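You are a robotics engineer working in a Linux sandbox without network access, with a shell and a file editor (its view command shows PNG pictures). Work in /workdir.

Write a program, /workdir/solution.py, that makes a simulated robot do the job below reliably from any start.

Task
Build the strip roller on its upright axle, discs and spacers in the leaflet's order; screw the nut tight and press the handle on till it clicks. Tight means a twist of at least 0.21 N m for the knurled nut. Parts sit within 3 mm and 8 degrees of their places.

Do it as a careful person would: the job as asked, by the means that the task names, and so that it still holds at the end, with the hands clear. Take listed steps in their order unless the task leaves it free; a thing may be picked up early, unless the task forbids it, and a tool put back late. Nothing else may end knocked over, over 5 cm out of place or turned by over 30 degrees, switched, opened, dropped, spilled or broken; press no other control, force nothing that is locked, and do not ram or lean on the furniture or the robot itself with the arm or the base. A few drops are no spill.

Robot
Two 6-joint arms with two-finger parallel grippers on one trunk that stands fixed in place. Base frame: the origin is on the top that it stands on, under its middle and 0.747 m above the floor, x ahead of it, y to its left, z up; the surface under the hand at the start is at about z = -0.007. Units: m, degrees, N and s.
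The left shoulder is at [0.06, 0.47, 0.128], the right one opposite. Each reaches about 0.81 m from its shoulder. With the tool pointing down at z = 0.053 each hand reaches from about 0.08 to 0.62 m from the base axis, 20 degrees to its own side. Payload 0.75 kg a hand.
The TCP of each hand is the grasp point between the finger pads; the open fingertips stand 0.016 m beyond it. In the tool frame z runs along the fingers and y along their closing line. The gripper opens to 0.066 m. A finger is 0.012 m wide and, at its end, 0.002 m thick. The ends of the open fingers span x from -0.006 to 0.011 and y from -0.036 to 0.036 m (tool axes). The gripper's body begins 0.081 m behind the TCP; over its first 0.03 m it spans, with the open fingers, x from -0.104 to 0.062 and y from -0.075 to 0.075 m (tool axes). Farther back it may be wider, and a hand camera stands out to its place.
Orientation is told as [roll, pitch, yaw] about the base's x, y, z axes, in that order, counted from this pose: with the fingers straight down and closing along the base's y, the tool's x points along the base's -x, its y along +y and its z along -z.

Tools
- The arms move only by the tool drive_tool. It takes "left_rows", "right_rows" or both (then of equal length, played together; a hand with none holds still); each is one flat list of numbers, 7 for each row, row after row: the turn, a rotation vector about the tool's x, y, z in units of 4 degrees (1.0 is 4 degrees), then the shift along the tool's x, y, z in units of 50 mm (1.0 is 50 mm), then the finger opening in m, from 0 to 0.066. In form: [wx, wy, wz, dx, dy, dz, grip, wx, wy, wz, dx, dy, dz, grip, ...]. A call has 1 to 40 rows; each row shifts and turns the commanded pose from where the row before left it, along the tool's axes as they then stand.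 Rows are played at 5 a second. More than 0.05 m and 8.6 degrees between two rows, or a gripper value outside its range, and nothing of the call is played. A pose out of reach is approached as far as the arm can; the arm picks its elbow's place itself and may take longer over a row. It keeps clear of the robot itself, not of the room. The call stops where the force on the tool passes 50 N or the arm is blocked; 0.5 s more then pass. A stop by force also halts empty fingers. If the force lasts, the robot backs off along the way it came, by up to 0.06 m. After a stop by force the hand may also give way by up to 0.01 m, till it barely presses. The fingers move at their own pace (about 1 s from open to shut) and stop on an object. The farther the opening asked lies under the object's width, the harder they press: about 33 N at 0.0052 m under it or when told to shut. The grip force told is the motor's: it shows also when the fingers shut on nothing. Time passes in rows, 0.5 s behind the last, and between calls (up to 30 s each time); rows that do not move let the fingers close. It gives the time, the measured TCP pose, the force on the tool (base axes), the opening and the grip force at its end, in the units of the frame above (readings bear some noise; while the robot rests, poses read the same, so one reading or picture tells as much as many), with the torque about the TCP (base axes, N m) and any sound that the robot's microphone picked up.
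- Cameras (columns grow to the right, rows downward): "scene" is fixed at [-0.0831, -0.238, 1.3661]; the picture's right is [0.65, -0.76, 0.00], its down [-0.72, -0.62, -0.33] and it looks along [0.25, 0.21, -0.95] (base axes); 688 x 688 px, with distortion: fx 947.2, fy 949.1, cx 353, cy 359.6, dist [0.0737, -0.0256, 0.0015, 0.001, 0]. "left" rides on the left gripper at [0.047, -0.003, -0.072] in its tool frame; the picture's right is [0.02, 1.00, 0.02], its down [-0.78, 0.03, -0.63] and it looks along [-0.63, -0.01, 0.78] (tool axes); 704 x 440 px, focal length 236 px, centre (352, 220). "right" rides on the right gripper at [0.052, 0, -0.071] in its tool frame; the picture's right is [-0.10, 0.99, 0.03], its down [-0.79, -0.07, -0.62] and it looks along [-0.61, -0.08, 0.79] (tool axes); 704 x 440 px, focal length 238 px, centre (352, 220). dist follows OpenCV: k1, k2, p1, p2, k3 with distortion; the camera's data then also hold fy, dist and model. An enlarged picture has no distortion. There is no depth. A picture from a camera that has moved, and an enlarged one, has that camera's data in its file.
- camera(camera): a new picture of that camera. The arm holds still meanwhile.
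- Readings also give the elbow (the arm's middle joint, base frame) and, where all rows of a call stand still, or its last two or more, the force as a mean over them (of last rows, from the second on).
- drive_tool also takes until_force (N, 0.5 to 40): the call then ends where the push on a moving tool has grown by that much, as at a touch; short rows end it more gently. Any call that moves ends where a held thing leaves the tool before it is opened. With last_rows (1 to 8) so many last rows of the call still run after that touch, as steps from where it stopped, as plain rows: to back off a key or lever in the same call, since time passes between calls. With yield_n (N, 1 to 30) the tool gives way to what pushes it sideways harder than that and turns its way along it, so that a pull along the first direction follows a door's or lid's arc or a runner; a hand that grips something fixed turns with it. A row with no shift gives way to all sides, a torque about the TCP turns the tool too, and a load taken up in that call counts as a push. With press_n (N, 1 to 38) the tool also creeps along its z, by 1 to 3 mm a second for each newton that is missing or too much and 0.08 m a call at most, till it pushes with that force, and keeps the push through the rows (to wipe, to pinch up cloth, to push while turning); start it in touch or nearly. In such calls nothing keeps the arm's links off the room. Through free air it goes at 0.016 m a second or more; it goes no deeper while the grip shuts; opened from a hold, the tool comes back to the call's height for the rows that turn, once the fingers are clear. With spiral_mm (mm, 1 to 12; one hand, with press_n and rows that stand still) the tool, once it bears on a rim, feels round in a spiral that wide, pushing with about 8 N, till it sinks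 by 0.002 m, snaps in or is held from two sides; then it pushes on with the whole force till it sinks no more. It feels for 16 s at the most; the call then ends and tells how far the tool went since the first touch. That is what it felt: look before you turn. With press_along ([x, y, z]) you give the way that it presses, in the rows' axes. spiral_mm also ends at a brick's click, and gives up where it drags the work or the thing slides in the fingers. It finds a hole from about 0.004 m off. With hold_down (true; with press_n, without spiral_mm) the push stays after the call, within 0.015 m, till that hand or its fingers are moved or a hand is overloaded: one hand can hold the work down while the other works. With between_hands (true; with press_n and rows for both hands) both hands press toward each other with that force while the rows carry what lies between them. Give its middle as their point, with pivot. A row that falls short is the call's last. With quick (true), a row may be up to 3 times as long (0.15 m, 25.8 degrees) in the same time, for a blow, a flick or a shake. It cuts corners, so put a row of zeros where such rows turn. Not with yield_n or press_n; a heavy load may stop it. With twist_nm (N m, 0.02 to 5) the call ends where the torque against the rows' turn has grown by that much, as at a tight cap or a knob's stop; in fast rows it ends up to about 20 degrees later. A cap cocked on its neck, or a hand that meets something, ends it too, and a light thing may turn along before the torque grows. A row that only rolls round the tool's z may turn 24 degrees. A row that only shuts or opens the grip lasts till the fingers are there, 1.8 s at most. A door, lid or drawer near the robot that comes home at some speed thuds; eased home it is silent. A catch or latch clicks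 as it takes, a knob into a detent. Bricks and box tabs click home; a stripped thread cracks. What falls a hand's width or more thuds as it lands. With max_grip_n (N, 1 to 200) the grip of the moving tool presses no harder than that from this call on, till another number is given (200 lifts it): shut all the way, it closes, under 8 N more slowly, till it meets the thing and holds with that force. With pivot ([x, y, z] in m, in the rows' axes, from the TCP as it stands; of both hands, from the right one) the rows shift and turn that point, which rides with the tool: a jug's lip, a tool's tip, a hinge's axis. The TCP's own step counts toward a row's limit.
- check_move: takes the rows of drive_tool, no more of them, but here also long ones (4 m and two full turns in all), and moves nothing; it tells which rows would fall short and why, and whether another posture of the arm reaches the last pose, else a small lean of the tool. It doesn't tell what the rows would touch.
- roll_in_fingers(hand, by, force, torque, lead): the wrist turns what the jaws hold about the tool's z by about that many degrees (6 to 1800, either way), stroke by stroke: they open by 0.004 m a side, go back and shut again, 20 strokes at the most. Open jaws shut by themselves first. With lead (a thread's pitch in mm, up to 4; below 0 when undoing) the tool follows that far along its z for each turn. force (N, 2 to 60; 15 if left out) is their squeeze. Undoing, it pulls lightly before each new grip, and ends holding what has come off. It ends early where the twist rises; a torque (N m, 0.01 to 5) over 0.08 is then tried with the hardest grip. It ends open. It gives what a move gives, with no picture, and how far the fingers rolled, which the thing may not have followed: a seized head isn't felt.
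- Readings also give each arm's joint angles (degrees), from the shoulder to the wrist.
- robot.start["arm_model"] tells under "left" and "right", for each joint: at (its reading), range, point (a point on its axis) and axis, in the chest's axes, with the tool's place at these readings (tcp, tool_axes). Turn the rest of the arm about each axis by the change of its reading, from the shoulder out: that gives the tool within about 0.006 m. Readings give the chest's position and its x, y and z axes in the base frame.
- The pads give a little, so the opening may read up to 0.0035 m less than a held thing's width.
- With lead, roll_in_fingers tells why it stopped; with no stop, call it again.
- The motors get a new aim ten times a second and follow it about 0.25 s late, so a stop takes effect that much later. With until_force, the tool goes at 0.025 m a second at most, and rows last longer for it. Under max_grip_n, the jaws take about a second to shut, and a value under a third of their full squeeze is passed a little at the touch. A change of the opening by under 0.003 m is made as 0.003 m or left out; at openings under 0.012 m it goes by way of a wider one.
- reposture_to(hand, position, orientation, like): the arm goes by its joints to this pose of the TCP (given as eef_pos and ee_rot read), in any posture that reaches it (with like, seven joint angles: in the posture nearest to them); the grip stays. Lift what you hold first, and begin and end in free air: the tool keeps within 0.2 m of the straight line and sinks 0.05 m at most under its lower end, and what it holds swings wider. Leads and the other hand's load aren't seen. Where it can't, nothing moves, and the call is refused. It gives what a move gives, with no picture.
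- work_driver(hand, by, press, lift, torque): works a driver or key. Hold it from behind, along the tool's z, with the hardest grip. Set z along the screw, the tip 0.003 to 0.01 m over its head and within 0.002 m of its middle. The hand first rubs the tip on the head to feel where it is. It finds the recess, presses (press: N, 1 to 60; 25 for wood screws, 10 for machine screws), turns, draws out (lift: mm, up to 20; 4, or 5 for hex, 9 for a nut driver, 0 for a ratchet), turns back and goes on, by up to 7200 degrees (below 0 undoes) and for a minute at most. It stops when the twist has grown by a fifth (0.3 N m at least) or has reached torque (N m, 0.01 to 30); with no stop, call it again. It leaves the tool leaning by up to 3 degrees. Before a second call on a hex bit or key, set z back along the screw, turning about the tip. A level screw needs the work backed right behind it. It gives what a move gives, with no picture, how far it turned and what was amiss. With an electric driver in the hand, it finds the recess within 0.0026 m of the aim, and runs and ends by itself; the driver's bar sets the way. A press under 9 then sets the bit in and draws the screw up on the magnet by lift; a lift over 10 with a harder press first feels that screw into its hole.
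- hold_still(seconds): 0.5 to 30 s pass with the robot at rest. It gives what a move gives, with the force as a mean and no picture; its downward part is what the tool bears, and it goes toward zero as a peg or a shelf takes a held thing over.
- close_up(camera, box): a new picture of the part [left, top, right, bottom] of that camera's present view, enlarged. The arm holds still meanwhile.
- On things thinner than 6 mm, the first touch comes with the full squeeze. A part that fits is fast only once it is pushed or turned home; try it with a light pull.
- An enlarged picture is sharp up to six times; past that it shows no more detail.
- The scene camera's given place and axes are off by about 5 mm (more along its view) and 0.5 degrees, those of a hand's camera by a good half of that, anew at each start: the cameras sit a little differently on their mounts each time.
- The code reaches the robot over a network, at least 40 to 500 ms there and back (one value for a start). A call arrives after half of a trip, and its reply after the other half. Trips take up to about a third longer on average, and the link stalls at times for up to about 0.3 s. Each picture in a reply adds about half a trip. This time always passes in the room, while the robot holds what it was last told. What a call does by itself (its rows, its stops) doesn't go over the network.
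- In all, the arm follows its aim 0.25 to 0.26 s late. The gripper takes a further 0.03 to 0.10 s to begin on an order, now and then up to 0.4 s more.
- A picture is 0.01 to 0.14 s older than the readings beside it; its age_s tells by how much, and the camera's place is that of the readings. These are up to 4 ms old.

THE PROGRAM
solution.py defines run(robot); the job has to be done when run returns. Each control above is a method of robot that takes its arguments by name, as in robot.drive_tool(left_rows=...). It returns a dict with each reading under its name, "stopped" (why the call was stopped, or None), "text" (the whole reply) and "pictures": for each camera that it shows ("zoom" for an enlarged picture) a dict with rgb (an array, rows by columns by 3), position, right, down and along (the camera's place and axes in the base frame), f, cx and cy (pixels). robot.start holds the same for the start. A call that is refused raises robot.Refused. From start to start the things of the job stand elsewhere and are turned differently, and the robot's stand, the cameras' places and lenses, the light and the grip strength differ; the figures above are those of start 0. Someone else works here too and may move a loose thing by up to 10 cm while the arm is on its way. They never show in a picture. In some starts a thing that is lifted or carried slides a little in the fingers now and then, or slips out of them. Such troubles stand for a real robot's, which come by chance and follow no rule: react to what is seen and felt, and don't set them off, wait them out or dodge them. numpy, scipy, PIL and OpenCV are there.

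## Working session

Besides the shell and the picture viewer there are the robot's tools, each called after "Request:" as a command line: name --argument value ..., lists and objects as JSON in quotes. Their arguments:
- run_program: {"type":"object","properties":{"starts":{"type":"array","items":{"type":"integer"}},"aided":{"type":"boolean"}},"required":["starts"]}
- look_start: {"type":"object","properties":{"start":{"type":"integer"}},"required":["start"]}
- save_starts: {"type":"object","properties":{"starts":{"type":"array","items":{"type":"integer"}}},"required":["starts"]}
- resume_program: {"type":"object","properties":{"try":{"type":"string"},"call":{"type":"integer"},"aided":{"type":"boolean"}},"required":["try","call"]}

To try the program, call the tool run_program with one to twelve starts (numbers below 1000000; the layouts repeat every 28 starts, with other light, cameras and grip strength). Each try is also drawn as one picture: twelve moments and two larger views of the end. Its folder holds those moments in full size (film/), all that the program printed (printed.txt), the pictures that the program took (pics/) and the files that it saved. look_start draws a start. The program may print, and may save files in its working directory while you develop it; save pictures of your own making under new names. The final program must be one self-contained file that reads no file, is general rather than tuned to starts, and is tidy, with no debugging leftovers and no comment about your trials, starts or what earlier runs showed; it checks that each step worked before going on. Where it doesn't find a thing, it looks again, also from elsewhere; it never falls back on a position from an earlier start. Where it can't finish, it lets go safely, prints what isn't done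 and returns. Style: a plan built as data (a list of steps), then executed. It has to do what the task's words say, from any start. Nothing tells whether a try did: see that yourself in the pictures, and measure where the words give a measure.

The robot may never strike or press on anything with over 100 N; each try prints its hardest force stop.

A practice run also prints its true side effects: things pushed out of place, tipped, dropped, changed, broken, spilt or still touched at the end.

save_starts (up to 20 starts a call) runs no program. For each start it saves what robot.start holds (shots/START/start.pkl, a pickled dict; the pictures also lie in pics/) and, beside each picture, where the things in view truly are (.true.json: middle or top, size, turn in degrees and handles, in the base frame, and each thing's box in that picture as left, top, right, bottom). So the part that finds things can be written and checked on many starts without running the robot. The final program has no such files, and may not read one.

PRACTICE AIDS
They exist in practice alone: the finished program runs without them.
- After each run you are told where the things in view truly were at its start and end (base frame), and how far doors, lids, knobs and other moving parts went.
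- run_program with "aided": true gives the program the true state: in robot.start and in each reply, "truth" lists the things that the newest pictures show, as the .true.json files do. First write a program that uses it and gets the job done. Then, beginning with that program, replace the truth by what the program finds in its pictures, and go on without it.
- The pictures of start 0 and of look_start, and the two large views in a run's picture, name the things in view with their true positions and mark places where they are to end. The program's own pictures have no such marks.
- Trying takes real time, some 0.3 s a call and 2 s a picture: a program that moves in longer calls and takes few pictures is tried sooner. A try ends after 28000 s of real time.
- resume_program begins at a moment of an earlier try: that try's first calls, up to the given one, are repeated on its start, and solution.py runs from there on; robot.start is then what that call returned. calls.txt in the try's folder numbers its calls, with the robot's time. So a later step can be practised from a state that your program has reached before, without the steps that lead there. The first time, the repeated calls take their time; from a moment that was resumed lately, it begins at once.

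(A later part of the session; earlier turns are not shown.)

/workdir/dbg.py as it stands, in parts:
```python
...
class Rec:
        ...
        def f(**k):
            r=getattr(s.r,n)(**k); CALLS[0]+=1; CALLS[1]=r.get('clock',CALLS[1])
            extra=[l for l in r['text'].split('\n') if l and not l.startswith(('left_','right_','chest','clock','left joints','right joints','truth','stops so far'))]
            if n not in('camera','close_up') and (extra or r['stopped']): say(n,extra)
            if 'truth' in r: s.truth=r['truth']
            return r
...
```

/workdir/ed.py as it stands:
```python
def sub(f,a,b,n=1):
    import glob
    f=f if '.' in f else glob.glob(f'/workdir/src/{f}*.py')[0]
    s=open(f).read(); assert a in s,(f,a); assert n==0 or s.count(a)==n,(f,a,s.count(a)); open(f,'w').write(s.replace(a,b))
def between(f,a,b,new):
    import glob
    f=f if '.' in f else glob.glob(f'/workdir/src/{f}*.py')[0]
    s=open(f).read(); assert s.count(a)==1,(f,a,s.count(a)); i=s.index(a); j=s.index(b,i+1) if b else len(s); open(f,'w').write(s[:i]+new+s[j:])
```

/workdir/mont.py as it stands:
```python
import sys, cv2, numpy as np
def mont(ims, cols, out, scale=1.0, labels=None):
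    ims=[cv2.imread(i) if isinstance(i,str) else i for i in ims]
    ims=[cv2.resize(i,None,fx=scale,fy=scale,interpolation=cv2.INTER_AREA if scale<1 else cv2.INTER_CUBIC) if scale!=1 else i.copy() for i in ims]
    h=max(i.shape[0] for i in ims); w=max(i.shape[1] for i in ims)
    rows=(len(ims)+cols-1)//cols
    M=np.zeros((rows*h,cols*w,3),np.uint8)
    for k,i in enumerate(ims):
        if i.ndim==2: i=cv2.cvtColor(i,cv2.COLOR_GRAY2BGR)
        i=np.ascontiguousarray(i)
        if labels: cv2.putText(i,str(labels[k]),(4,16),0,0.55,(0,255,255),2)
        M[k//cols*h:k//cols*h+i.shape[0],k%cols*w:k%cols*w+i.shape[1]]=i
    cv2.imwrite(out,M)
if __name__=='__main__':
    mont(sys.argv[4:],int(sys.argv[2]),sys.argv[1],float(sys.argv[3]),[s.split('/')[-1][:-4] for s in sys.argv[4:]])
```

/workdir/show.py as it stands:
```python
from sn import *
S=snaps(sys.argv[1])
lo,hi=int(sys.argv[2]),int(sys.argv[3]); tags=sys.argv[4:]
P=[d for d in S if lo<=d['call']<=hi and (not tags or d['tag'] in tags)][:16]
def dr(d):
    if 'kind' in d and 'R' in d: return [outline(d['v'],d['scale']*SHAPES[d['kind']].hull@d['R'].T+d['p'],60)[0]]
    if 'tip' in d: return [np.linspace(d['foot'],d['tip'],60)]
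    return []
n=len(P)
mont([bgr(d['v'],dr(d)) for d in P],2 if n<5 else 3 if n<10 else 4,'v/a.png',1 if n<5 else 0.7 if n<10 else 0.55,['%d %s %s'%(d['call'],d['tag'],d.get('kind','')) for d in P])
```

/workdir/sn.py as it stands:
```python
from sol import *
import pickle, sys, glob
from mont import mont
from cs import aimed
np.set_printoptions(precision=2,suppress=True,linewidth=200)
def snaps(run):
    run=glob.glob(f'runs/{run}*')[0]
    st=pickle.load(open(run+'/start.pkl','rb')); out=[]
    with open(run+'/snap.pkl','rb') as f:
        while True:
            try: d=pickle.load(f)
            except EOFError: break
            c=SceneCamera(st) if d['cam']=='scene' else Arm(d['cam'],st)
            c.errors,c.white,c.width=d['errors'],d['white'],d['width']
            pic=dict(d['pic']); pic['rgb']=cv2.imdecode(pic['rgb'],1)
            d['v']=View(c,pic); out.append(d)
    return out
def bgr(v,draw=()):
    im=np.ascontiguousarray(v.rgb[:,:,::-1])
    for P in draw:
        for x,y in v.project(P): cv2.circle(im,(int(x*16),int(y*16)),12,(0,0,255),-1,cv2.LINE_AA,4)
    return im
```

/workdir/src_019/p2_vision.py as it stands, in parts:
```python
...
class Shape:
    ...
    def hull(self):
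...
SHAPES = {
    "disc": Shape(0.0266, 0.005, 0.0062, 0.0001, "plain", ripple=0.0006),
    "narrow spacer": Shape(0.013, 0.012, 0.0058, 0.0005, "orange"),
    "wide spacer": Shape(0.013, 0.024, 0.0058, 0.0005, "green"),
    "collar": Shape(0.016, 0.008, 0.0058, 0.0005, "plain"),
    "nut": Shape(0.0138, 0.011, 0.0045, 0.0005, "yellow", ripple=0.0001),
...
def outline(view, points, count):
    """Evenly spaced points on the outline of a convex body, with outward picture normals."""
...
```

View /workdir/runs/019_start56/film.png

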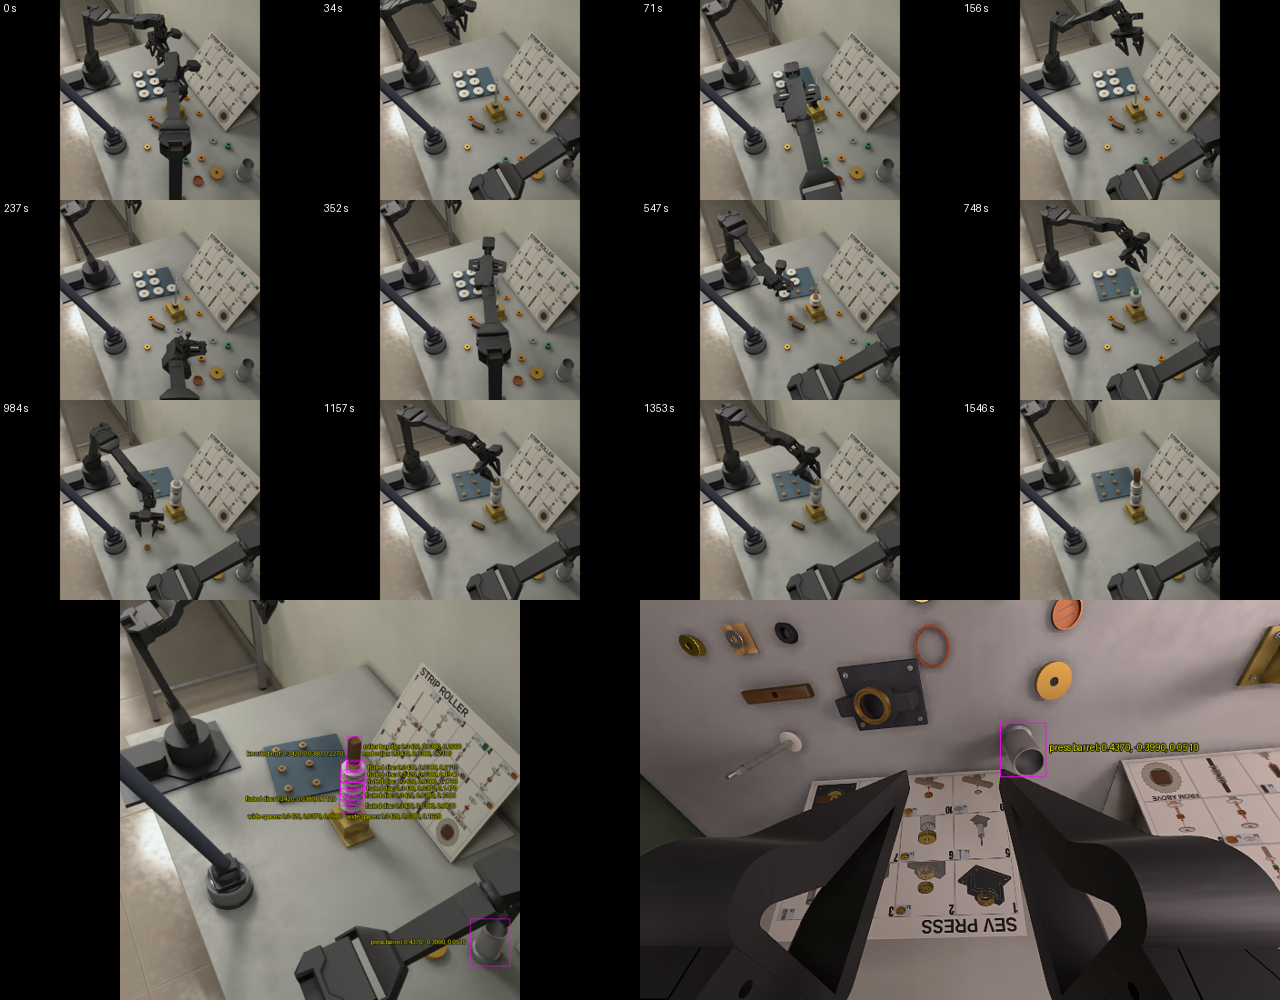

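```bash
cd /workdir && for s in 57 58 59 62 63 65 66 67; do echo "== $s $(grep -c ' stroke ' runs/019_start$s/log.txt)"; grep " stroke \| tight \|strokes\|stopped in" runs/019_start$s/log.txt | grep -v "left the tool\|push on" | sed "s/drive_tool \['stopped in//; s/: the torque grew.*//; s/\[(\[[^,]*,[^,]*,//" | awk '/ stroke /{last=$0; next} {if(last)print last; last=""; print}' | cut -c1-130 | head -14; done
```

```text
== 57 6
1164 2655s strokes left [ 106.2 -213.8] 0.0
1218 2839s stroke 2.33 26.2 [-0.5  0.2  0.8] [-1.9  2.1  0.6] [ -3. -14.  12.]  0.224], 129.0, 0)]
1224 2859s  row 16 (left hand)
1226 2862s strokes left [ 106.2 -213.8] 0.0
1234 2877s tight False 0.33 26.2 5 [ 2.3 -5.5  2.4] [-12.  -8.  47.]  0.224], 37.0, 0)]
1242 2888s tight False 0.33 26.2 5 [  7.1 -11.1   8.7] [ 0. -7. 52.]  0.224], 36.0, 0)]
1249 2898s tight False 0.33 26.2 5 [ 5.3 -9.6  4.3] [ 5. 10. 50.]  0.224], 36.0, 0)]
1259 2914s tight False 0.3 26.2 5 [-4.7  7.1 -1. ] [-26. -22.  35.]  0.224], 36.0, 0)]
1265 2924s tight False 0.28 26.2 5 [ 5.3 -7.9  3. ] [14. -5. 51.]  0.224], 36.0, 0)]
1271 2933s tight False 0.26 25.9 5 [ 6.6 -9.9  2.4] [ 2. -8. 28.]  0.224], 30.0, 0)]
1277 2942s tight False 0.24 25.9 5 [-0.2  0.3 -3.3] [-19.  -2.  20.]  0.224], 30.0, 0)]
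1282 2948s  row 4 (left hand)
1282 2948s tight True 0.23 26.6 0 [-0.7  2.5 -0.3] [-11.   7. -12.]  0.224], 31.0, 0)]
== 58 6
600 1027s strokes left [ 120.2 -199.8] 0.0
656 1216s stroke 1.34 25.3 [-0.3  0.2  0.3] [ 8.5 -9.6  2.9] [28.  4. 13.]  0.217], -134.0, 0)]
662 1234s  row 12 (left hand)
665 1238s strokes left [ 120.2 -199.8] 0.0
673 1256s tight False 0.33 24.6 5 [ 5.5 -6.9  5. ] [ 3.  9. 56.]  0.216], 138.0, 0)]
678 1267s tight False 0.33 24.4 5 [ 2.2 -2.3  1.5] [-21.  -6.  50.]  0.216], 138.0, 0)]
683 1278s tight False 0.33 24.6 5 [ 5.8 -5.4  5.4] [-7. -2. 53.]  0.216], 137.0, 0)]
688 1284s  row 4 (left hand)
688 1284s tight True 0.3 25.2 0 [ 3.7 -4.   4.7] [  4.  18. -17.]  0.216], 138.0, 0)]
== 59 14
608 1100s strokes left [  27. -141.] 45.0
696 1381s stroke 1.21 25.2 [ 0.6 -0.  -1. ] [-11.3  10.   -0.4] [  1. -17.  40.]  0.213], 33.0, 0)]
704 1397s  row 5 (left hand)
707 1401s strokes left [  27. -141.] 40.0
721 1428s tight False 0.33 25.0 5 [-2.9  1.7 -0.3] [-4. -5. 54.]  0.213], 13.0, 0)]
727 1443s tight False 0.33 24.7 5 [-7.4  4.8 -0.2] [-1. -9. 60.]  0.213], 5.0, 0)]
733 1455s tight False 0.33 24.7 5 [-7.7  5.5  0.1] [-10.  -2.  66.]  0.213], 3.0, 0)]
739 1468s tight False 0.3 24.7 5 [-7.6  5.8 -3.9] [-4.  6. 69.]  0.213], 3.0, 0)]
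744 1478s tight False 0.28 24.7 5 [-8.4  6.  -0.1] [ -5. -16.  67.]  0.213], 2.0, 0)]
750 1490s tight False 0.26 24.7 5 [-8.4  7.2 -0.9] [-6.  4. 50.]  0.213], 2.0, 0)]
756 1498s  row 5 (left hand)
756 1498s tight True 0.24 25.0 0 [-1.2  2.1 -0.2] [  1. -20.  22.]  0.213], 4.0, 0)]
== 62 12
635 1165s strokes right [132.5 -19.5] 45.0
706 1397s stroke 1.83 27.4 [-0.7 -0.3  0.3] [ -3.  -13.8   0.4] [ 9.  4. 16.]  0.233], 151.0, 0)]
711 1416s  row 26 (right hand)
714 1421s strokes right [132.5 -19.5] 40.0
723 1442s tight False 0.33 27.0 5 [-2.1 -8.1  0.9] [ 7.  3. 35.]  0.233], 23.0, 0)]
728 1452s tight False 0.33 27.0 5 [-3.3 -8.8  1.2] [22.  5. 36.]  0.233], 21.0, 0)]
733 1463s tight False 0.33 27.0 5 [ -3.4 -10.4   0. ] [23.  9. 27.]  0.233], 19.0, 0)]
738 1473s tight False 0.3 27.4 5 [-3.8 -9.2 -0.3] [17.  8. 24.]  0.233], 14.0, 0)]
743 1487s tight False 0.28 27.4 5 [-3.1 -8.9  0.1] [ 7.  0. 45.]  0.233], -1.0, 0)]
748 1497s tight False 0.26 27.0 5 [ -2.8 -10.1  -0.4] [14.  4. 51.]  0.233], -3.0, 0)]
753 1509s  row 21 (right hand)
753 1509s tight True 0.24 27.0 4 [ 0.  -1.1  0. ] [ 8. 13. 18.]  0.233], -3.0, 0)]
== 63 12
604 1068s strokes left [  26. -134.] 45.0
673 1301s stroke 1.48 24.8 [0.8 0.7 0.7] [-12.    9.9  -0.1] [  9. -26.  20.]  0.21], 28.0, 0)]
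678 1319s  row 22 (left hand)
681 1323s strokes left [  26. -134.] 40.0
690 1344s tight False 0.33 25.2 5 [-5.2  3.   0.3] [  5. -17.  57.]  0.209], -103.0, 0)]
695 1354s tight False 0.33 24.6 5 [-6.5  3.6  0.4] [13. -5. 82.]  0.209], -118.0, 0)]
700 1365s tight False 0.33 24.6 5 [-8.   6.1  0.5] [-3. -3. 67.]  0.209], -118.0, 0)]
706 1377s tight False 0.3 24.6 5 [-8.1  6.4  0.4] [ 2. -7. 74.]  0.209], -119.0, 0)]
712 1393s tight False 0.28 24.6 5 [-8.5  5.4  0.2] [10. -2. 76.]  0.209], -121.0, 0)]
717 1400s  row 4 (left hand)
717 1400s tight True 0.26 25.0 0 [ 1.1 -0.8  0. ] [-5.  3.  1.]  0.209], -120.0, 0)]
== 65 11
621 1138s strokes right [134.1 -25.9] 45.0
696 1372s stroke -0.61 27.4 [-0.3 -0.3 -0.3] [-2.8 -6.1  0. ] [-10.  14.  16.]  0.225], 142.0, 0)]
702 1389s  row 10 (right hand)
705 1394s strokes right [134.1 -25.9] 45.0
713 1411s tight False 0.33 27.0 5 [-2.8 -7.9 -0.1] [ 6. -3. 53.]  0.225], 78.0, 0)]
718 1422s tight False 0.33 27.0 5 [-2.1 -8.8 -0.7] [ 9.  2. 55.]  0.225], 78.0, 0)]
724 1435s tight False 0.33 27.0 5 [ -4.  -10.3   0.6] [16. 10. 50.]  0.225], 77.0, 0)]
729 1450s tight False 0.3 27.0 5 [-3.2 -7.7  0.8] [ 7.  5. 50.]  0.225], 76.0, 0)]
734 1461s tight False 0.28 27.0 5 [-3.3 -8.6  0.2] [18. 15. 46.]  0.225], 76.0, 0)]
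742 1472s  row 5 (right hand)
742 1472s tight True 0.26 27.4 0 [-0.5  1.1  0.2] [-13.   4.  -9.]  0.225], 76.0, 0)]
== 66 15
637 1195s strokes left [  21.3 -130.7] 45.0
724 1488s stroke 0.98 29.2 [-0.5  0.2  1.1] [-11.3   7.7   0. ] [-2.  0. 17.]  0.242], 17.0, 0)]
730 1505s  row 15 (left hand)
733 1510s strokes left [  21.3 -134.7] 45.0
743 1529s tight False 0.33 28.6 5 [-7.7  5.6 -0.3] [  8. -19.  53.]  0.241], -69.0, 0)]
748 1540s tight False 0.33 28.7 5 [-8.2  4.6 -0.6] [ 1.  0. 77.]  0.241], -83.0, 0)]
754 1554s  row 20 (left hand)
754 1554s tight True 0.33 28.2 4 [ 2.5 -3.6  2.8] [36. -6.  6.]  0.241], -87.0, 0)]
== 67 12
652 1056s strokes right [130.2 -13.8] 40.0
679 1117s stroke 6.63 28.1 [-1.   1.   0.4] [ -3.4 -14.5  -1.7] [24.  3. 20.]  0.244], 85.0, 0)]
684 1127s strokes right [130.2 -13.8] 40.0
711 1208s stroke 4.5 28.4 [-0.4  0.6 -0.1] [ -3.4 -12.    0. ] [ 1. 12. 19.]  0.242], -131.0, 0)]
716 1217s strokes right [130.2 -13.8] 40.0
765 1330s stroke 0.57 28.4 [-0.9  1.6  0.1] [ -4.4 -16.1  -1. ] [-3.  2. 17.]  0.239], -129.0, 0)]
770 1344s  row 12 (right hand)
773 1348s strokes right [134.2 -17.8] 45.0
785 1366s tight False 0.33 27.7 5 [-2.1 -8.9  0.4] [10.  4. 49.]  0.239], 149.0, 0)]
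791 1378s tight False 0.33 27.4 5 [-1.8 -8.6  0.4] [18. -1. 53.]  0.239], 143.0, 0)]
796 1388s tight False 0.33 27.4 5 [-1.9 -9.4 -0.1] [19.  3. 42.]  0.239], 143.0, 0)]
801 1400s tight False 0.3 27.4 5 [-1.7 -4.8 -0.9] [ 6. 12. 30.]  0.239], 142.0, 0)]
806 1413s tight False 0.28 27.4 5 [-2.2 -9.6  0.6] [19. 17. 37.]  0.239], 141.0, 0)]
814 1428s tight False 0.26 28.1 5 [ -5.5 -12.7  -5.8] [14.  7. 26.]  0.239], 122.0, 0)]
```

```bash
cd /workdir && cat > lg.sh <<'E'
#!/bin/sh
# lg.sh RUN lo hi
awk -v a=$2 -v b=$3 '$1>=a && $1<=b' runs/$1/log.txt | grep -v "saved" | sed 's/EXC .*Trouble: /EXC /; s/EXC .*NoWay: /EXC /; s/  */ /g; s/\[ /[/g; s/array//g' | cut -d' ' -f1,3- | cut -c1-${4:-150}
E
chmod +x lg.sh; ./lg.sh 019_start67 650 715 | grep " stroke \|EXC"; for s in 56 57 58 59 60 61 62 63 64 65 66 67; do echo "$s: $(./lg.sh 019_start$s 0 9999 | grep 'EXC\|no way' | cut -d' ' -f1 | uniq | tr '\n' ' ')"; done
```

```text
668 stroke 6.63 28.4 [-1.3 0.3 -0.1] [-3.8 -16. -2.5] [24. 3. 23.] [([0.342, -0.017, 0.245], 11.0, 0)]
674 stroke 6.63 28.4 [-0.5 2.6 -0.3] [-5.2 -16.6 -1.4] [12. 10. 18.] [([0.343, -0.015, 0.245], -133.0, 0)]
679 stroke 6.63 28.1 [-1. 1. 0.4] [-3.4 -14.5 -1.7] [24. 3. 20.] [([0.341, -0.016, 0.244], 85.0, 0)]
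684 EXC the nut has not run down its thread
694 stroke 6.63 27.7 [-1.6 0.2 1.1] [-3.7 -15.4 -0.1] [14. 8. 20.] [([0.341, -0.017, 0.244], -59.0, 0)]
699 stroke 4.5 28.1 [-1.7 -1.3 0.9] [-4.2 -15.8 -2. ] [24. -5. 22.] [([0.34, -0.018, 0.243], 156.0, 1)]
705 stroke 4.5 28.4 [-1.1 0.5 -0.5] [-2.3 -14.2 -0.2] [18. 0. 20.] [([0.342, -0.016, 0.243], 12.0, 0)]
711 stroke 4.5 28.4 [-0.4 0.6 -0.1] [-3.4 -12. 0. ] [1. 12. 19.] [([0.341, -0.016, 0.242], -131.0, 0)]
56: 647 759 
57: 167 388 784 1003 1061 1121 
58: 192 
59: 189 
60: 451 587 607 627 648 673 701 722 834 
61: 521 602 615 650 
62: 378 805 
63: 159 
64: 544 
65: 481 488 766 
66: 341 
67: 684 716 
```

```bash
cd /workdir && ./lg.sh 019_start67 650 775 | grep " seat " | tr '\n' ' '; echo; ./lg.sh 019_start57 158 260 130 | head -40; python3 show.py 019_start57 160 260 
```

```text
652 seat [0.2 -0.1 6.6] 0.94 0.0 663 seat [0.2 0.2 -0.9] 0.41 0.0 671 seat [0.3 0.2 -0.9] 0.42 0.0 677 seat [0.2 0.1 -2. ] 0.45 0.0 682 seat [-0. -0. -2.4] 0.46 0.0 691 seat [0. 0. -2.6] 0.5 0.0 697 seat [0.6 0.5 -2.1] 0.91 0.0 702 seat [0.3 0.2 -1. ] 0.49 0.0 708 seat [0.3 0.2 -1.7] 0.47 0.0 714 seat [0.1 0.1 -2.6] 0.48 0.0 723 seat [0.2 0.2 -1.8] 0.55 0.0 735 seat [0.1 0.1 -0.8] 0.45 0.0 745 seat [-0.1 -0. -1.8] 0.52 0.0 754 seat [0.3 0.3 -0.1] 0.56 0.0 762 seat [0. 0. -0.3] 0.5 0.0 768 seat [0.3 0.2 -1.2] 0.55 0.0 
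160 place [0.1 0.2 -0.2] 0.94
164 place [0.1 0.3 0.2] 0.9
164 at [0.3 1. -0.2] [-1.5 9.9 2.3]
167 drive_tool ['stopped in row 6 (left hand): the held thing left the tool; the commanded pose is now the measured one']
167 EXC the left hand was stopped: stopped in row 6 (left hand): the held thing left the tool; the commanded pose is now the measu
177 search collar [(([176.8, 83.4, -0.2]), 0.91), (([509.2, -369.4, -0.2]), 0.88), (([178.5, 86.7, -0.2]), 0.86), (([179.2, -315.4
179 seek [176.8 83.4 -0.2] [176.8 75.9 -0.2] 0.76
181 found [175.2 80. -6.5] [25.4 85. 46.2] 0.34
185 seek [509.2 -369.4 -0.2] [466.7 -411.9 -0.2] 0.87
187 seek [179.2 -315.4 -0.2] [121.7 -357.9 51.8] 0.81
189 found [101.9 -367.8 -4.9] [4.8 -90.9 41.4] 0.36
191 seek [201.9 -344.8 -0.2] [216.9 -399.8 -0.2] 0.92
194 found [221. -398.5 -10.1] [-11.6 96.8 22.1] 0.32
196 seek [483.1 -471.8 -0.2] [463.1 -424.3 -0.2] 0.87
198 found [453.8 -420.1 -30.6] [-58.5 74.6 31.9] 0.28
201 seek [212.5 50. -0.2] [180. 82.5 9.8] 0.94
203 found [176.3 84.6 -2.6] [8.5 -18.2 98. ] 0.67
205 seek [100. 50. -0.2] [160. 80. 9.8] 0.84
207 found [167. 82.8 -2.5] [81.7 35.1 45.8] 0.28
209 seek [212.5 162.5 -0.2] [182.5 102.5 19.8] 0.67
211 found [174.8 89.2 -9.8] [17. -82.5 53.8] 0.58
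213 seek [100. 162.5 -0.2] [160. 207.5 51.8] 0.63
215 found [182.5 223.2 1.3] [-87.7 46.7 -11.4] 0.14
217 seek [212.5 -62.5 -0.2] [152.5 -62.5 51.8] 0.7
219 found [157.3 -63.4 88.3] [67.3 -57.3 46.7] 0.06
221 seek [100. -62.5 -0.2] [55. -12.5 -0.2] 0.69
223 found [56.9 -17.4 9.8] [-77.4 30.6 55.4] 0.26
225 seek [325. 50. -0.2] [285. -7.5 51.8] 0.71
227 found [276.3 5.3 75.1] [59.2 -57.8 56.2] 0.18
230 seek [325. 162.5 -0.2] [385. 127.5 -0.2] 0.81
232 found [386. 126. -5.6] [-94.9 0.6 31.4] 0.29
234 seek [212.5 275. -0.2] [165. 217.5 51.8] 0.66
236 found [165.5 219.7 86.6] [-20. 97.7 -7.1] 0.37
238 seek [100. 275. -0.2] [45. 217.5 51.8] 0.61
241 found [36.5 211.1 34.3] [44.2 86. 25.6] 0.0
243 seek [325. -62.5 -0.2] [287.5 -107.5 51.8] 0.91
245 found [280.2 -129.8 2.4] [-89.5 -40.1 19.5] 0.38
247 seek [325. 275. -0.2] [352.5 332.5 51.8] 0.64
249 found [346.8 319.9 83.2] [11.8 -13.1 98.4] 0.41
251 seek [212.5 -175. -0.2] [250. -142.5 19.8] 0.71
```

View /workdir/v/a.png

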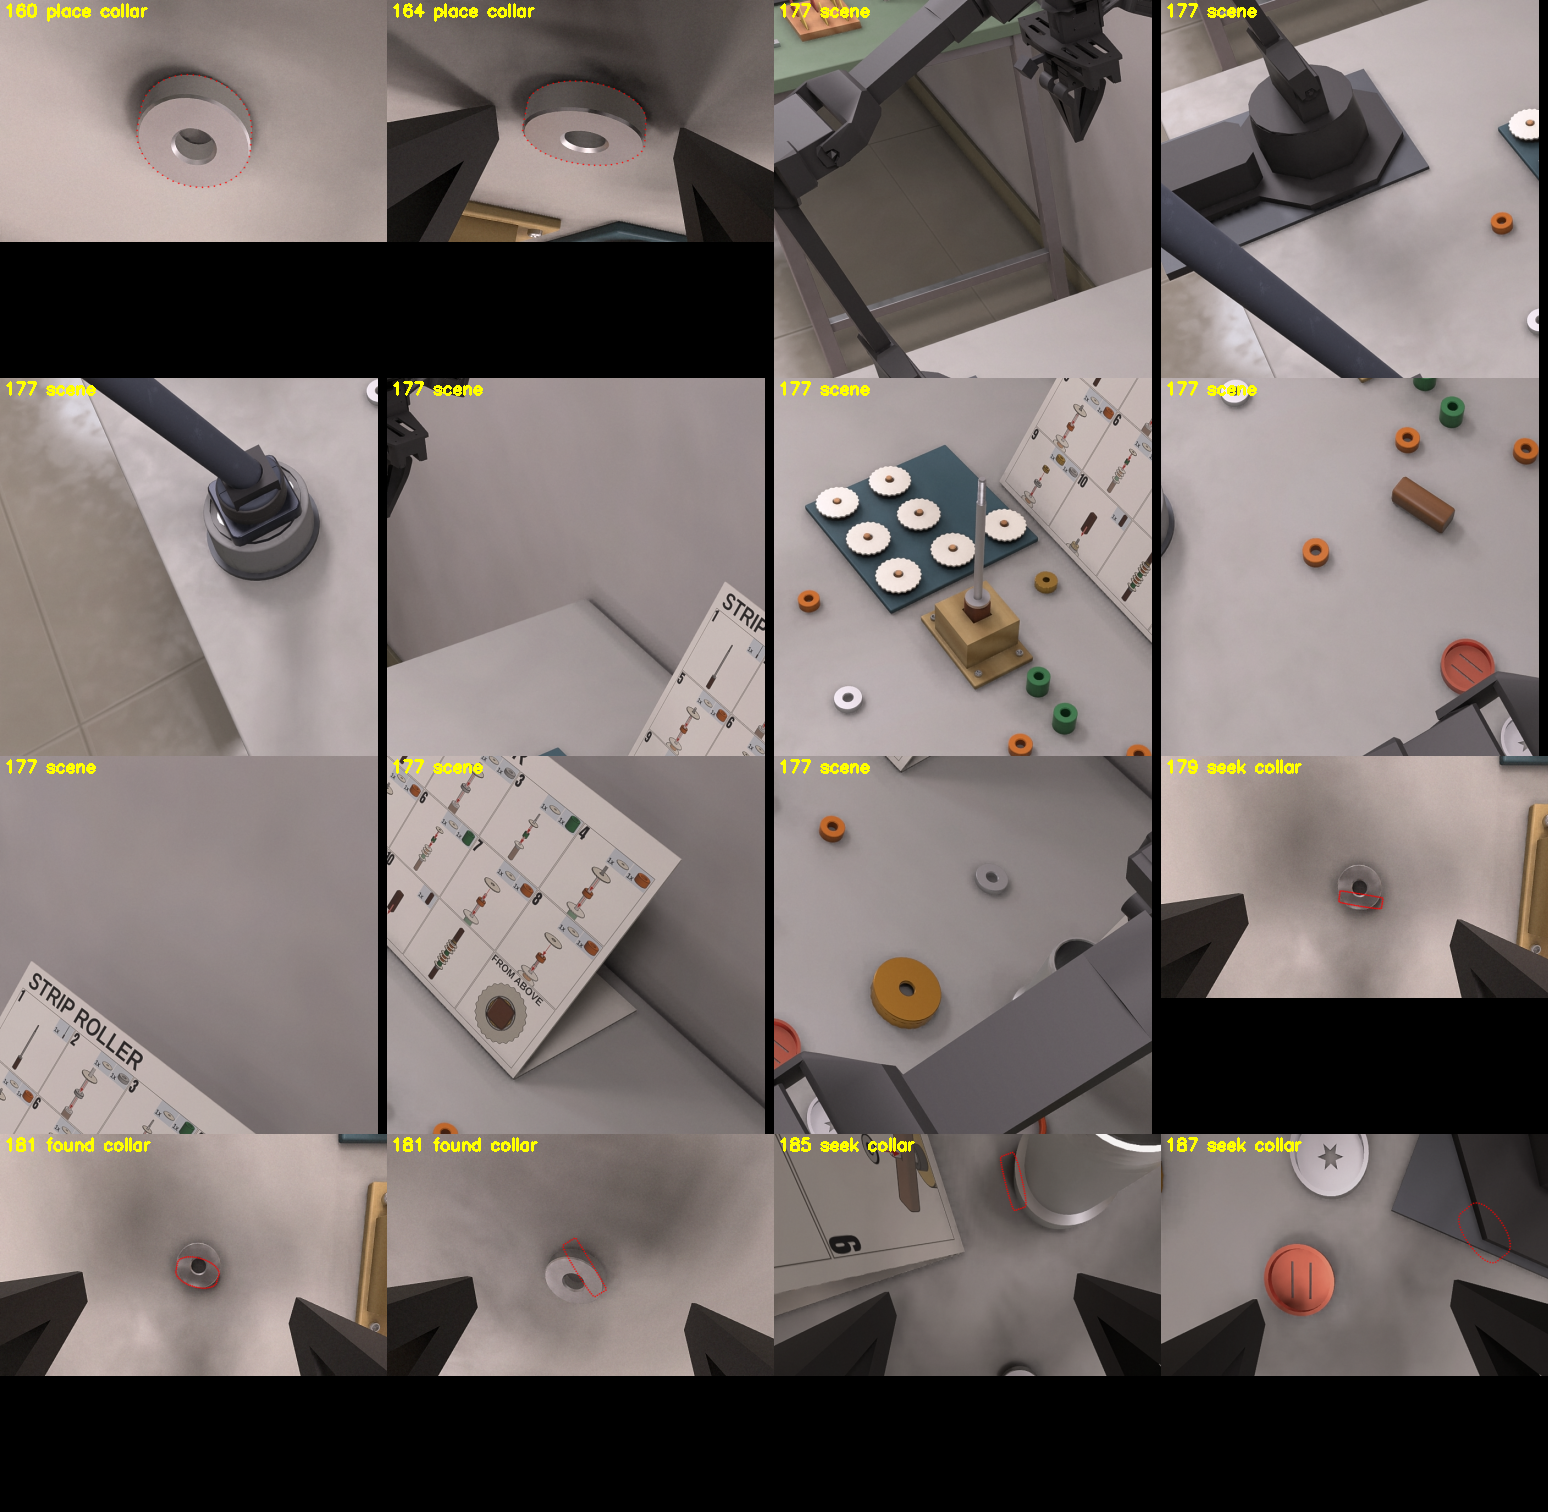

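```bash
cd /workdir && ./lg.sh 019_start58 160 196 130; echo; ./lg.sh 019_start59 184 193 130; echo; ./lg.sh 019_start63 155 180 150;  python3 show.py 019_start58 185 196 seat; cp v/a.png v/b.png; python3 show.py 019_start63 155 180 place seek found; python3 -c "
import cv2,numpy as np
a,b=[cv2.imread(f'v/{k}.png') for k in 'ba']; f=lambda a:cv2.resize(a,None,fx=800/a.shape[1],fy=800/a.shape[1],interpolation=cv2.INTER_AREA)
cv2.imwrite('v/a.png',np.vstack([f(a),f(b)]))"
```

```text
161 place [0. -0.1 0. ] 0.97
166 place [0.1 -0.2 0.1] 0.93
166 at [0.1 -0.3 -0.1] [1. -3. 4.7]
170 load [-0.6 0.3 0.6] [0. -0.3 -0. ] 0.95 29.0
176 axle True 4 [-0.3 0.6 0. ] [395.7 190.6 240.4] [-0.1 0. ]
178 load [0.1 -0.1 0. ] [0. 0.1 -0. ] 0.96 28.8
183 lower [1.2 -0.6 0.5] [-0.2 -0.9 3.2] [0.1 0.3 0.7 0.3 -0.2 0.2]
184 load [-0. 0. 0.1] [0. -0.1 -0. ] 0.93 28.8
185 lower 110.13 [0.9 -0. 1.3] [1. 0.5 3.2] [-0.3 0.6 0.6 -0. -0.2 -0.1]
188 seat [-0.1 -0.1 -3.1] 0.46 0.0
190 seat [0. -0.1 -3.5] 0.47 0.0
192 seat [-0. 0. -3.4] 0.46 0.0
192 EXC the collar is not to be seen on its seat
194 seat [-0. -0.1 -3.5] 0.42 0.0
196 seat [-0. -0.2 -0.7] 0.87 0.0
196 pick disc [422.9 296.2 18.4] left 220.0 25.0 17.04

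185 seat [-0.1 0. -3.7] 0.48 0.0
187 seat [0. -0.2 -3.7] 0.42 0.0
189 seat [-0. -0.1 -3.5] 0.43 0.0
189 EXC the collar is not to be seen on its seat
192 seat [0. 0.1 -0.9] 0.85 0.0
192 pick disc [339.9 202.4 15.2] left 20.0 35.0 17.25

156 calibrated right 13 [0.6 1.3 2.6] 0.93 -6.73
156 pick collar [299.2 62.3 -3. ] left 30.0 35.0 17.75
159 place [13.5 9.4 0. ] 0.08
159 EXC the collar is no longer where it was
169 search collar [(([282.9, 113.6, -3. ]), 0.84), (([47.8, 497.8, -3. ]), 0.73), (([497.4, 668. , -3. ]), 0.73), (([106., -473., -3.]), 0.7), (([96. 
171 seek [282.9 113.6 -3. ] [282.9 113.6 -3. ] 1.0
173 found [283.7 114. -3.2] [1.1 -1.5 100. ] 0.68
173 pick collar [283.7 114. -3.2] left 50.0 35.0 18.64
175 place [-0.2 0.1 -0.2] 0.97
179 place [0.3 -0. 0.2] 0.97
179 at [-0.3 -1.2 -0.3] [-4.3 8.4 1.5]
```

View /workdir/v/a.png

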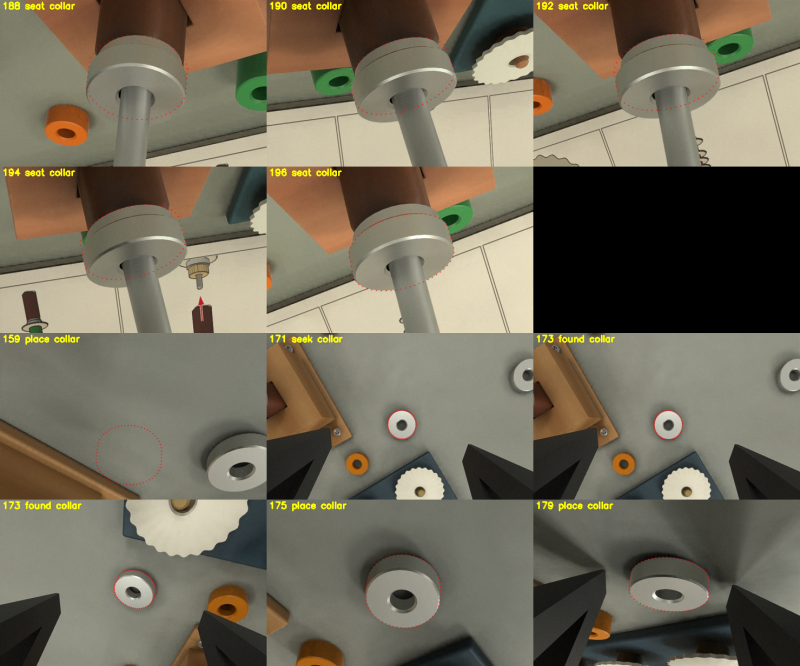

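```bash
cd /workdir && cat > show.py <<'E'
"""show.py RUN:lo:hi[:tag,tag] ...  -> v/a.png"""
from sn import *
P=[]
for a in sys.argv[1:]:
    run,lo,hi,*tags=a.split(':')
    P+=[d for d in snaps(run,int(lo),int(hi)) if (d['tag'] in tags[0] if tags else d['tag']!='scene')]
P=P[:25]
def dr(d):
    if 'kind' in d and 'R' in d: return [outline(d['v'],d['scale']*SHAPES[d['kind']].hull@d['R'].T+d['p'],60)[0]]
    if 'tip' in d: return [np.linspace(d['foot'],d['tip'],60)]
    return []
n=len(P)
mont([bgr(d['v'],dr(d)) for d in P],2 if n<5 else 3 if n<10 else 4 if n<17 else 5,'v/a.png',0.7 if n<5 else 0.55 if n<10 else 0.45 if n<17 else 0.4,['%d %s %s'%(d['call'],d['tag'],d.get('kind','')) for d in P])
E
python3 - <<'E'
from ed import *
sub('sn.py','def snaps(run):','def snaps(run,lo=0,hi=1e9,tags=None):')
sub('sn.py',"            c=SceneCamera","            if not lo<=d['call']<=hi or tags and d['tag'] not in tags: continue\n            c=SceneCamera")
sub('sn.py',"12,(0,0,255)","20,(0,0,255)")
E
./lg.sh 019_start61 490 545 130; ./lg.sh 019_start61 546 650 130 | grep -v "seek\|found" | uniq | head -20; python3 show.py 019_start61:500:535
```

```text
490 place [-0.4 -0.6 -0.1] 0.9
496 place [-0.9 -0.5 -0.3] 0.95
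496 at [0.1 0.6 0.2] [7.7 -3.8 -4.4]
500 load [8.3 -0.5 -0.4] [-1.3 52.7 0.3] 0.84 52.9
505 axle True 2 [-0.1 -0.4 0. ] [356.8 -9.6 248.3] [-0.1 -0.1]
507 load [-1.3 0.4 1.6] [0.1 0.2 -2.2] 0.97 52.9
510 lower [-0.1 -0.1 1.9] [0.6 -1. 3.6] [-0.2 0.9 0.3 0.2 0.2 -0.2]
511 load [-0.2 0.1 0.2] [0. -0. -0.3] 0.94 52.9
512 drive_tool ["stopped in row 10 (left hand): the force on the tool changed by as much as was asked; the commanded pose now lies
513 drive_tool ["stopped in row 8 (left hand): the force on the tool changed by as much as was asked; the commanded pose now lies 
514 drive_tool ["stopped in row 8 (left hand): the force on the tool changed by as much as was asked; the commanded pose now lies 
514 lower 56.99 [-1.3 0.3 45.9] [0.5 2.7 -0.2] [-0. 0. 0. -0. -0. -0.]
517 seat [0. 0. -2.] 0.0 0.0
519 seat [0. 0. -1.7] 0.25 0.0
521 seat [-0. 0. -1.8] 0.39 0.0
521 EXC the disc is not to be seen on its seat
523 seat [-0. 0. -1.7] 0.29 0.0
525 seat [0. 0. -2.3] 0.33 0.0
527 seat [-0. -0. -2.4] 0.41 0.0
537 search disc [(([226.8, 283.2, -2.8]), 0.87), (([80.6, -525.2, -2.8]), 0.82), (([415.7, 130.6, -2.8]), 0.79), (([258.2, 97.4, -
539 seek [226.8 283.2 -2.8] [224.3 278.2 17.2] 0.97
541 found [224.9 279. 15.7] [-3.7 2.4 99.9] 0.95
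541 pick disc [225.4 279.3 15.1] left 220.0 35.0 13.38
543 place [-0.3 0.2 -0. ] 0.92
548 place [-1. -0.8 -0.3] 0.88
548 at [0.2 0.2 0.5] [3.7 -3.4 -4.2]
552 load [1.2 0.2 -1.1] [-0.5 3.6 0.3] 0.77 53.6
556 axle False 2 [0. 0. 0.] [356.8 -9.6 248.3] [-0.1 -0.1]
558 load [0.3 0.2 -0.6] [1. -0.8 -0.8] 0.92 53.6
567 lower [-1. 0.3 -1.8] [5.6 -10.8 3.7] [0.4 -0.5 0. 0.1 0. -0.2]
568 load [0.3 -0.1 -0.5] [-0.5 0.7 0.4] 0.86 53.6
569 lower 56.99 [1.6 -1.6 8.5] [2.2 -4.6 9.3] [0.3 0.9 0.9 -0.1 0.3 -0.2]
573 seat [-0. 0. 3.1] 0.88 0.0
573 pick narrow spacer [60.5 -200.5 0.7] left 250.0 40.0 18.7
575 place [0.1 -0.1 -0.1] 1.0
579 place [0.1 -0. 0.1] 1.0
579 at [0.2 0. 0.2] [0.9 -4.1 4.7]
583 load [-0. 0.2 -0.2] [-0.1 -0.3 0.1] 0.98 24.4
587 axle True 2 [0.2 0.1 0. ] [357. -9.5 249.5] [-0.1 -0.1]
589 load [0.1 -0. -0.2] [-0. 0.4 0. ] 0.98 24.4
594 lower [0.3 -0.1 -0.1] [4.5 -5.4 1.6] [-0.2 -0.2 0.4 -0.2 0. -0.2]
595 load [-0. -0. 0.1] [-0. -0. 0.] 0.92 24.4
596 lower 48.56 [-0.2 -0.6 2.7] [1. -0.9 3.7] [0.2 0.6 0.7 0.1 -0.2 -0.5]
600 seat [-0.1 -0.1 3.4] 0.88 0.0
```

View /workdir/v/a.png

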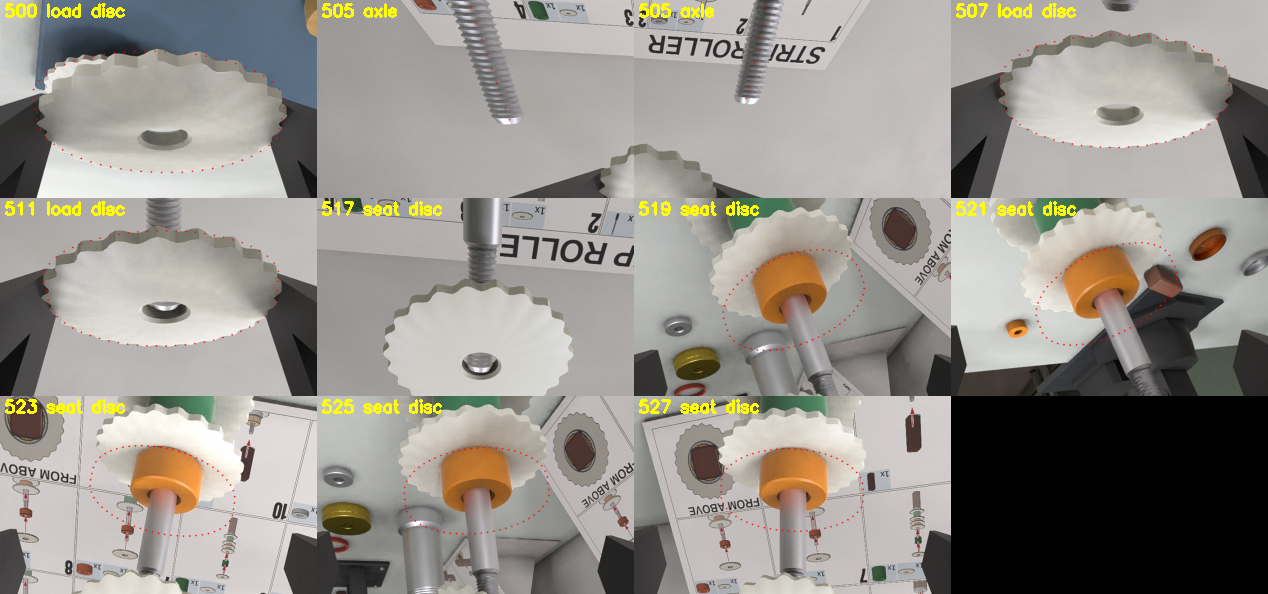

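```bash
cd /workdir && ./lg.sh 019_start60 432 470 110; echo; ./lg.sh 019_start62 360 392 110; echo; ./lg.sh 019_start57 1105 1135 110; python3 show.py 019_start60:436:456:load 019_start62:364:383:load 019_start57:1108:1126:load 019_start67:660:698:seat
```

```text
433 place [-0.9 0.3 -0.1] 0.96
437 place [0.5 1.5 -0.4] 0.92
437 at [-1.2 0.5 -0.2] [1.7 0.1 2. ]
441 load [1.2 0.1 -1.8] [0.2 2.6 -0.1] 0.96 51.0
445 axle True 2 [0.5 -0.4 0. ] [379.9 111.4 235.4] [-0.2 0.1]
447 load [0.2 -0.2 -0.5] [-0.2 0.4 0.2] 0.82 51.0
450 lower [0.3 0.7 -0.6] [-0.2 0.4 3.3] [-0.3 0.4 0.6 -0.1 -0.5 -0.1]
451 load [3.4 -0.2 1.8] [2.1 38.4 -0.7] 0.87 51.0
451 EXC the disc did not go over the axle's tip
455 load [-0.1 0.1 0.1] [0.2 -0.1 -0.9] 0.96 51.0
459 axle True 2 [0.3 0.2 0. ] [380.2 111.6 235.4] [-0.1 0. ]
461 load [-0.1 0.4 0.3] [0.3 0.3 -1.2] 0.98 51.0
464 lower [-0.1 -0.3 2.2] [0.1 -1.7 3. ] [0.3 0.8 0.5 -0.3 -0. -0.4]
465 load [0.1 0.1 -0.1] [0. 0. -0.1] 0.96 51.0
466 drive_tool ["stopped in row 8 (left hand): the force on the tool changed by as much as was asked; the comm
467 drive_tool ["stopped in row 7 (left hand): the force on the tool changed by as much as was asked; the comm
468 drive_tool ["stopped in row 6 (left hand): the force on the tool changed by as much as was asked; the comm
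468 lower 69.93 [3.1 -0.1 55.7] [0.2 -1.8 0.8] [-0. 0. 0. -0. -0. -0.]

362 load [1.3 -0. -2.3] [0.1 2.7 -0.1] 0.97 55.9
367 axle True 2 [-0.3 0.3 0. ] [350.6 -29.9 258.6] [-0.1 -0. ]
369 load [0.5 -0.1 -0.8] [0.1 0.3 -0.1] 0.89 55.9
377 lower [1.9 0.3 13.2] [5.4 -7.9 9.5] [-0.4 0.2 1. -0.2 0.4 0.3]
378 load [0.2 0.1 -0.3] [0.2 0.2 -0.1] 0.9 55.9
378 EXC the disc did not go over the axle's tip
381 load [0. 0.1 -0. ] [-0. 0.1 0. ] 0.91 55.9
385 axle True 2 [-0.1 -0.2 0. ] [350.5 -30. 258.6] [-0.1 0. ]
387 load [0. -0.1 -0.1] [0.1 0. -0.1] 0.87 55.9

1107 load [-0.3 0. 0.2] [0.5 -4.4 -0.2] 0.62 29.7
1111 axle True 2 [-0.2 0.1 0. ] [342.9 83.2 249.4] [-0.1 0.1]
1113 load [1.7 -0.2 0.1] [-0.3 -5.9 0.1] 0.81 29.7
1120 lower [-0.2 -0.2 8.6] [6.6 -8.8 7.9] [-0.2 0.1 0.9 -0. -0. 0.5]
1121 load [3.6 0.3 -3.2] [-0.4 -8.3 0.2] 0.93 29.7
1121 EXC the collar did not go over the axle's tip
1124 load [0.1 0. -0.4] [-0.1 0.5 0. ] 0.84 29.7
1128 axle True 2 [0.2 -0.3 0. ] [343. 82.9 249.4] [-0.1 0.1]
1130 load [-0. 0. 0.] [0.4 0.2 -0.1] 0.91 29.7
1133 lower [-0.9 0.4 0.6] [8.9 -12.9 5.8] [-0.2 -0.3 0.1 0.1 0. -0.3]
1134 load [0. 0. -0.1] [-0.4 0.2 0.1] 0.91 29.7
1135 lower 33.7 [-0.9 -0.1 1.1] [8.3 -13.1 4.3] [0.5 -0.4 0.4 -0.5 -0.2 0.6]
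```

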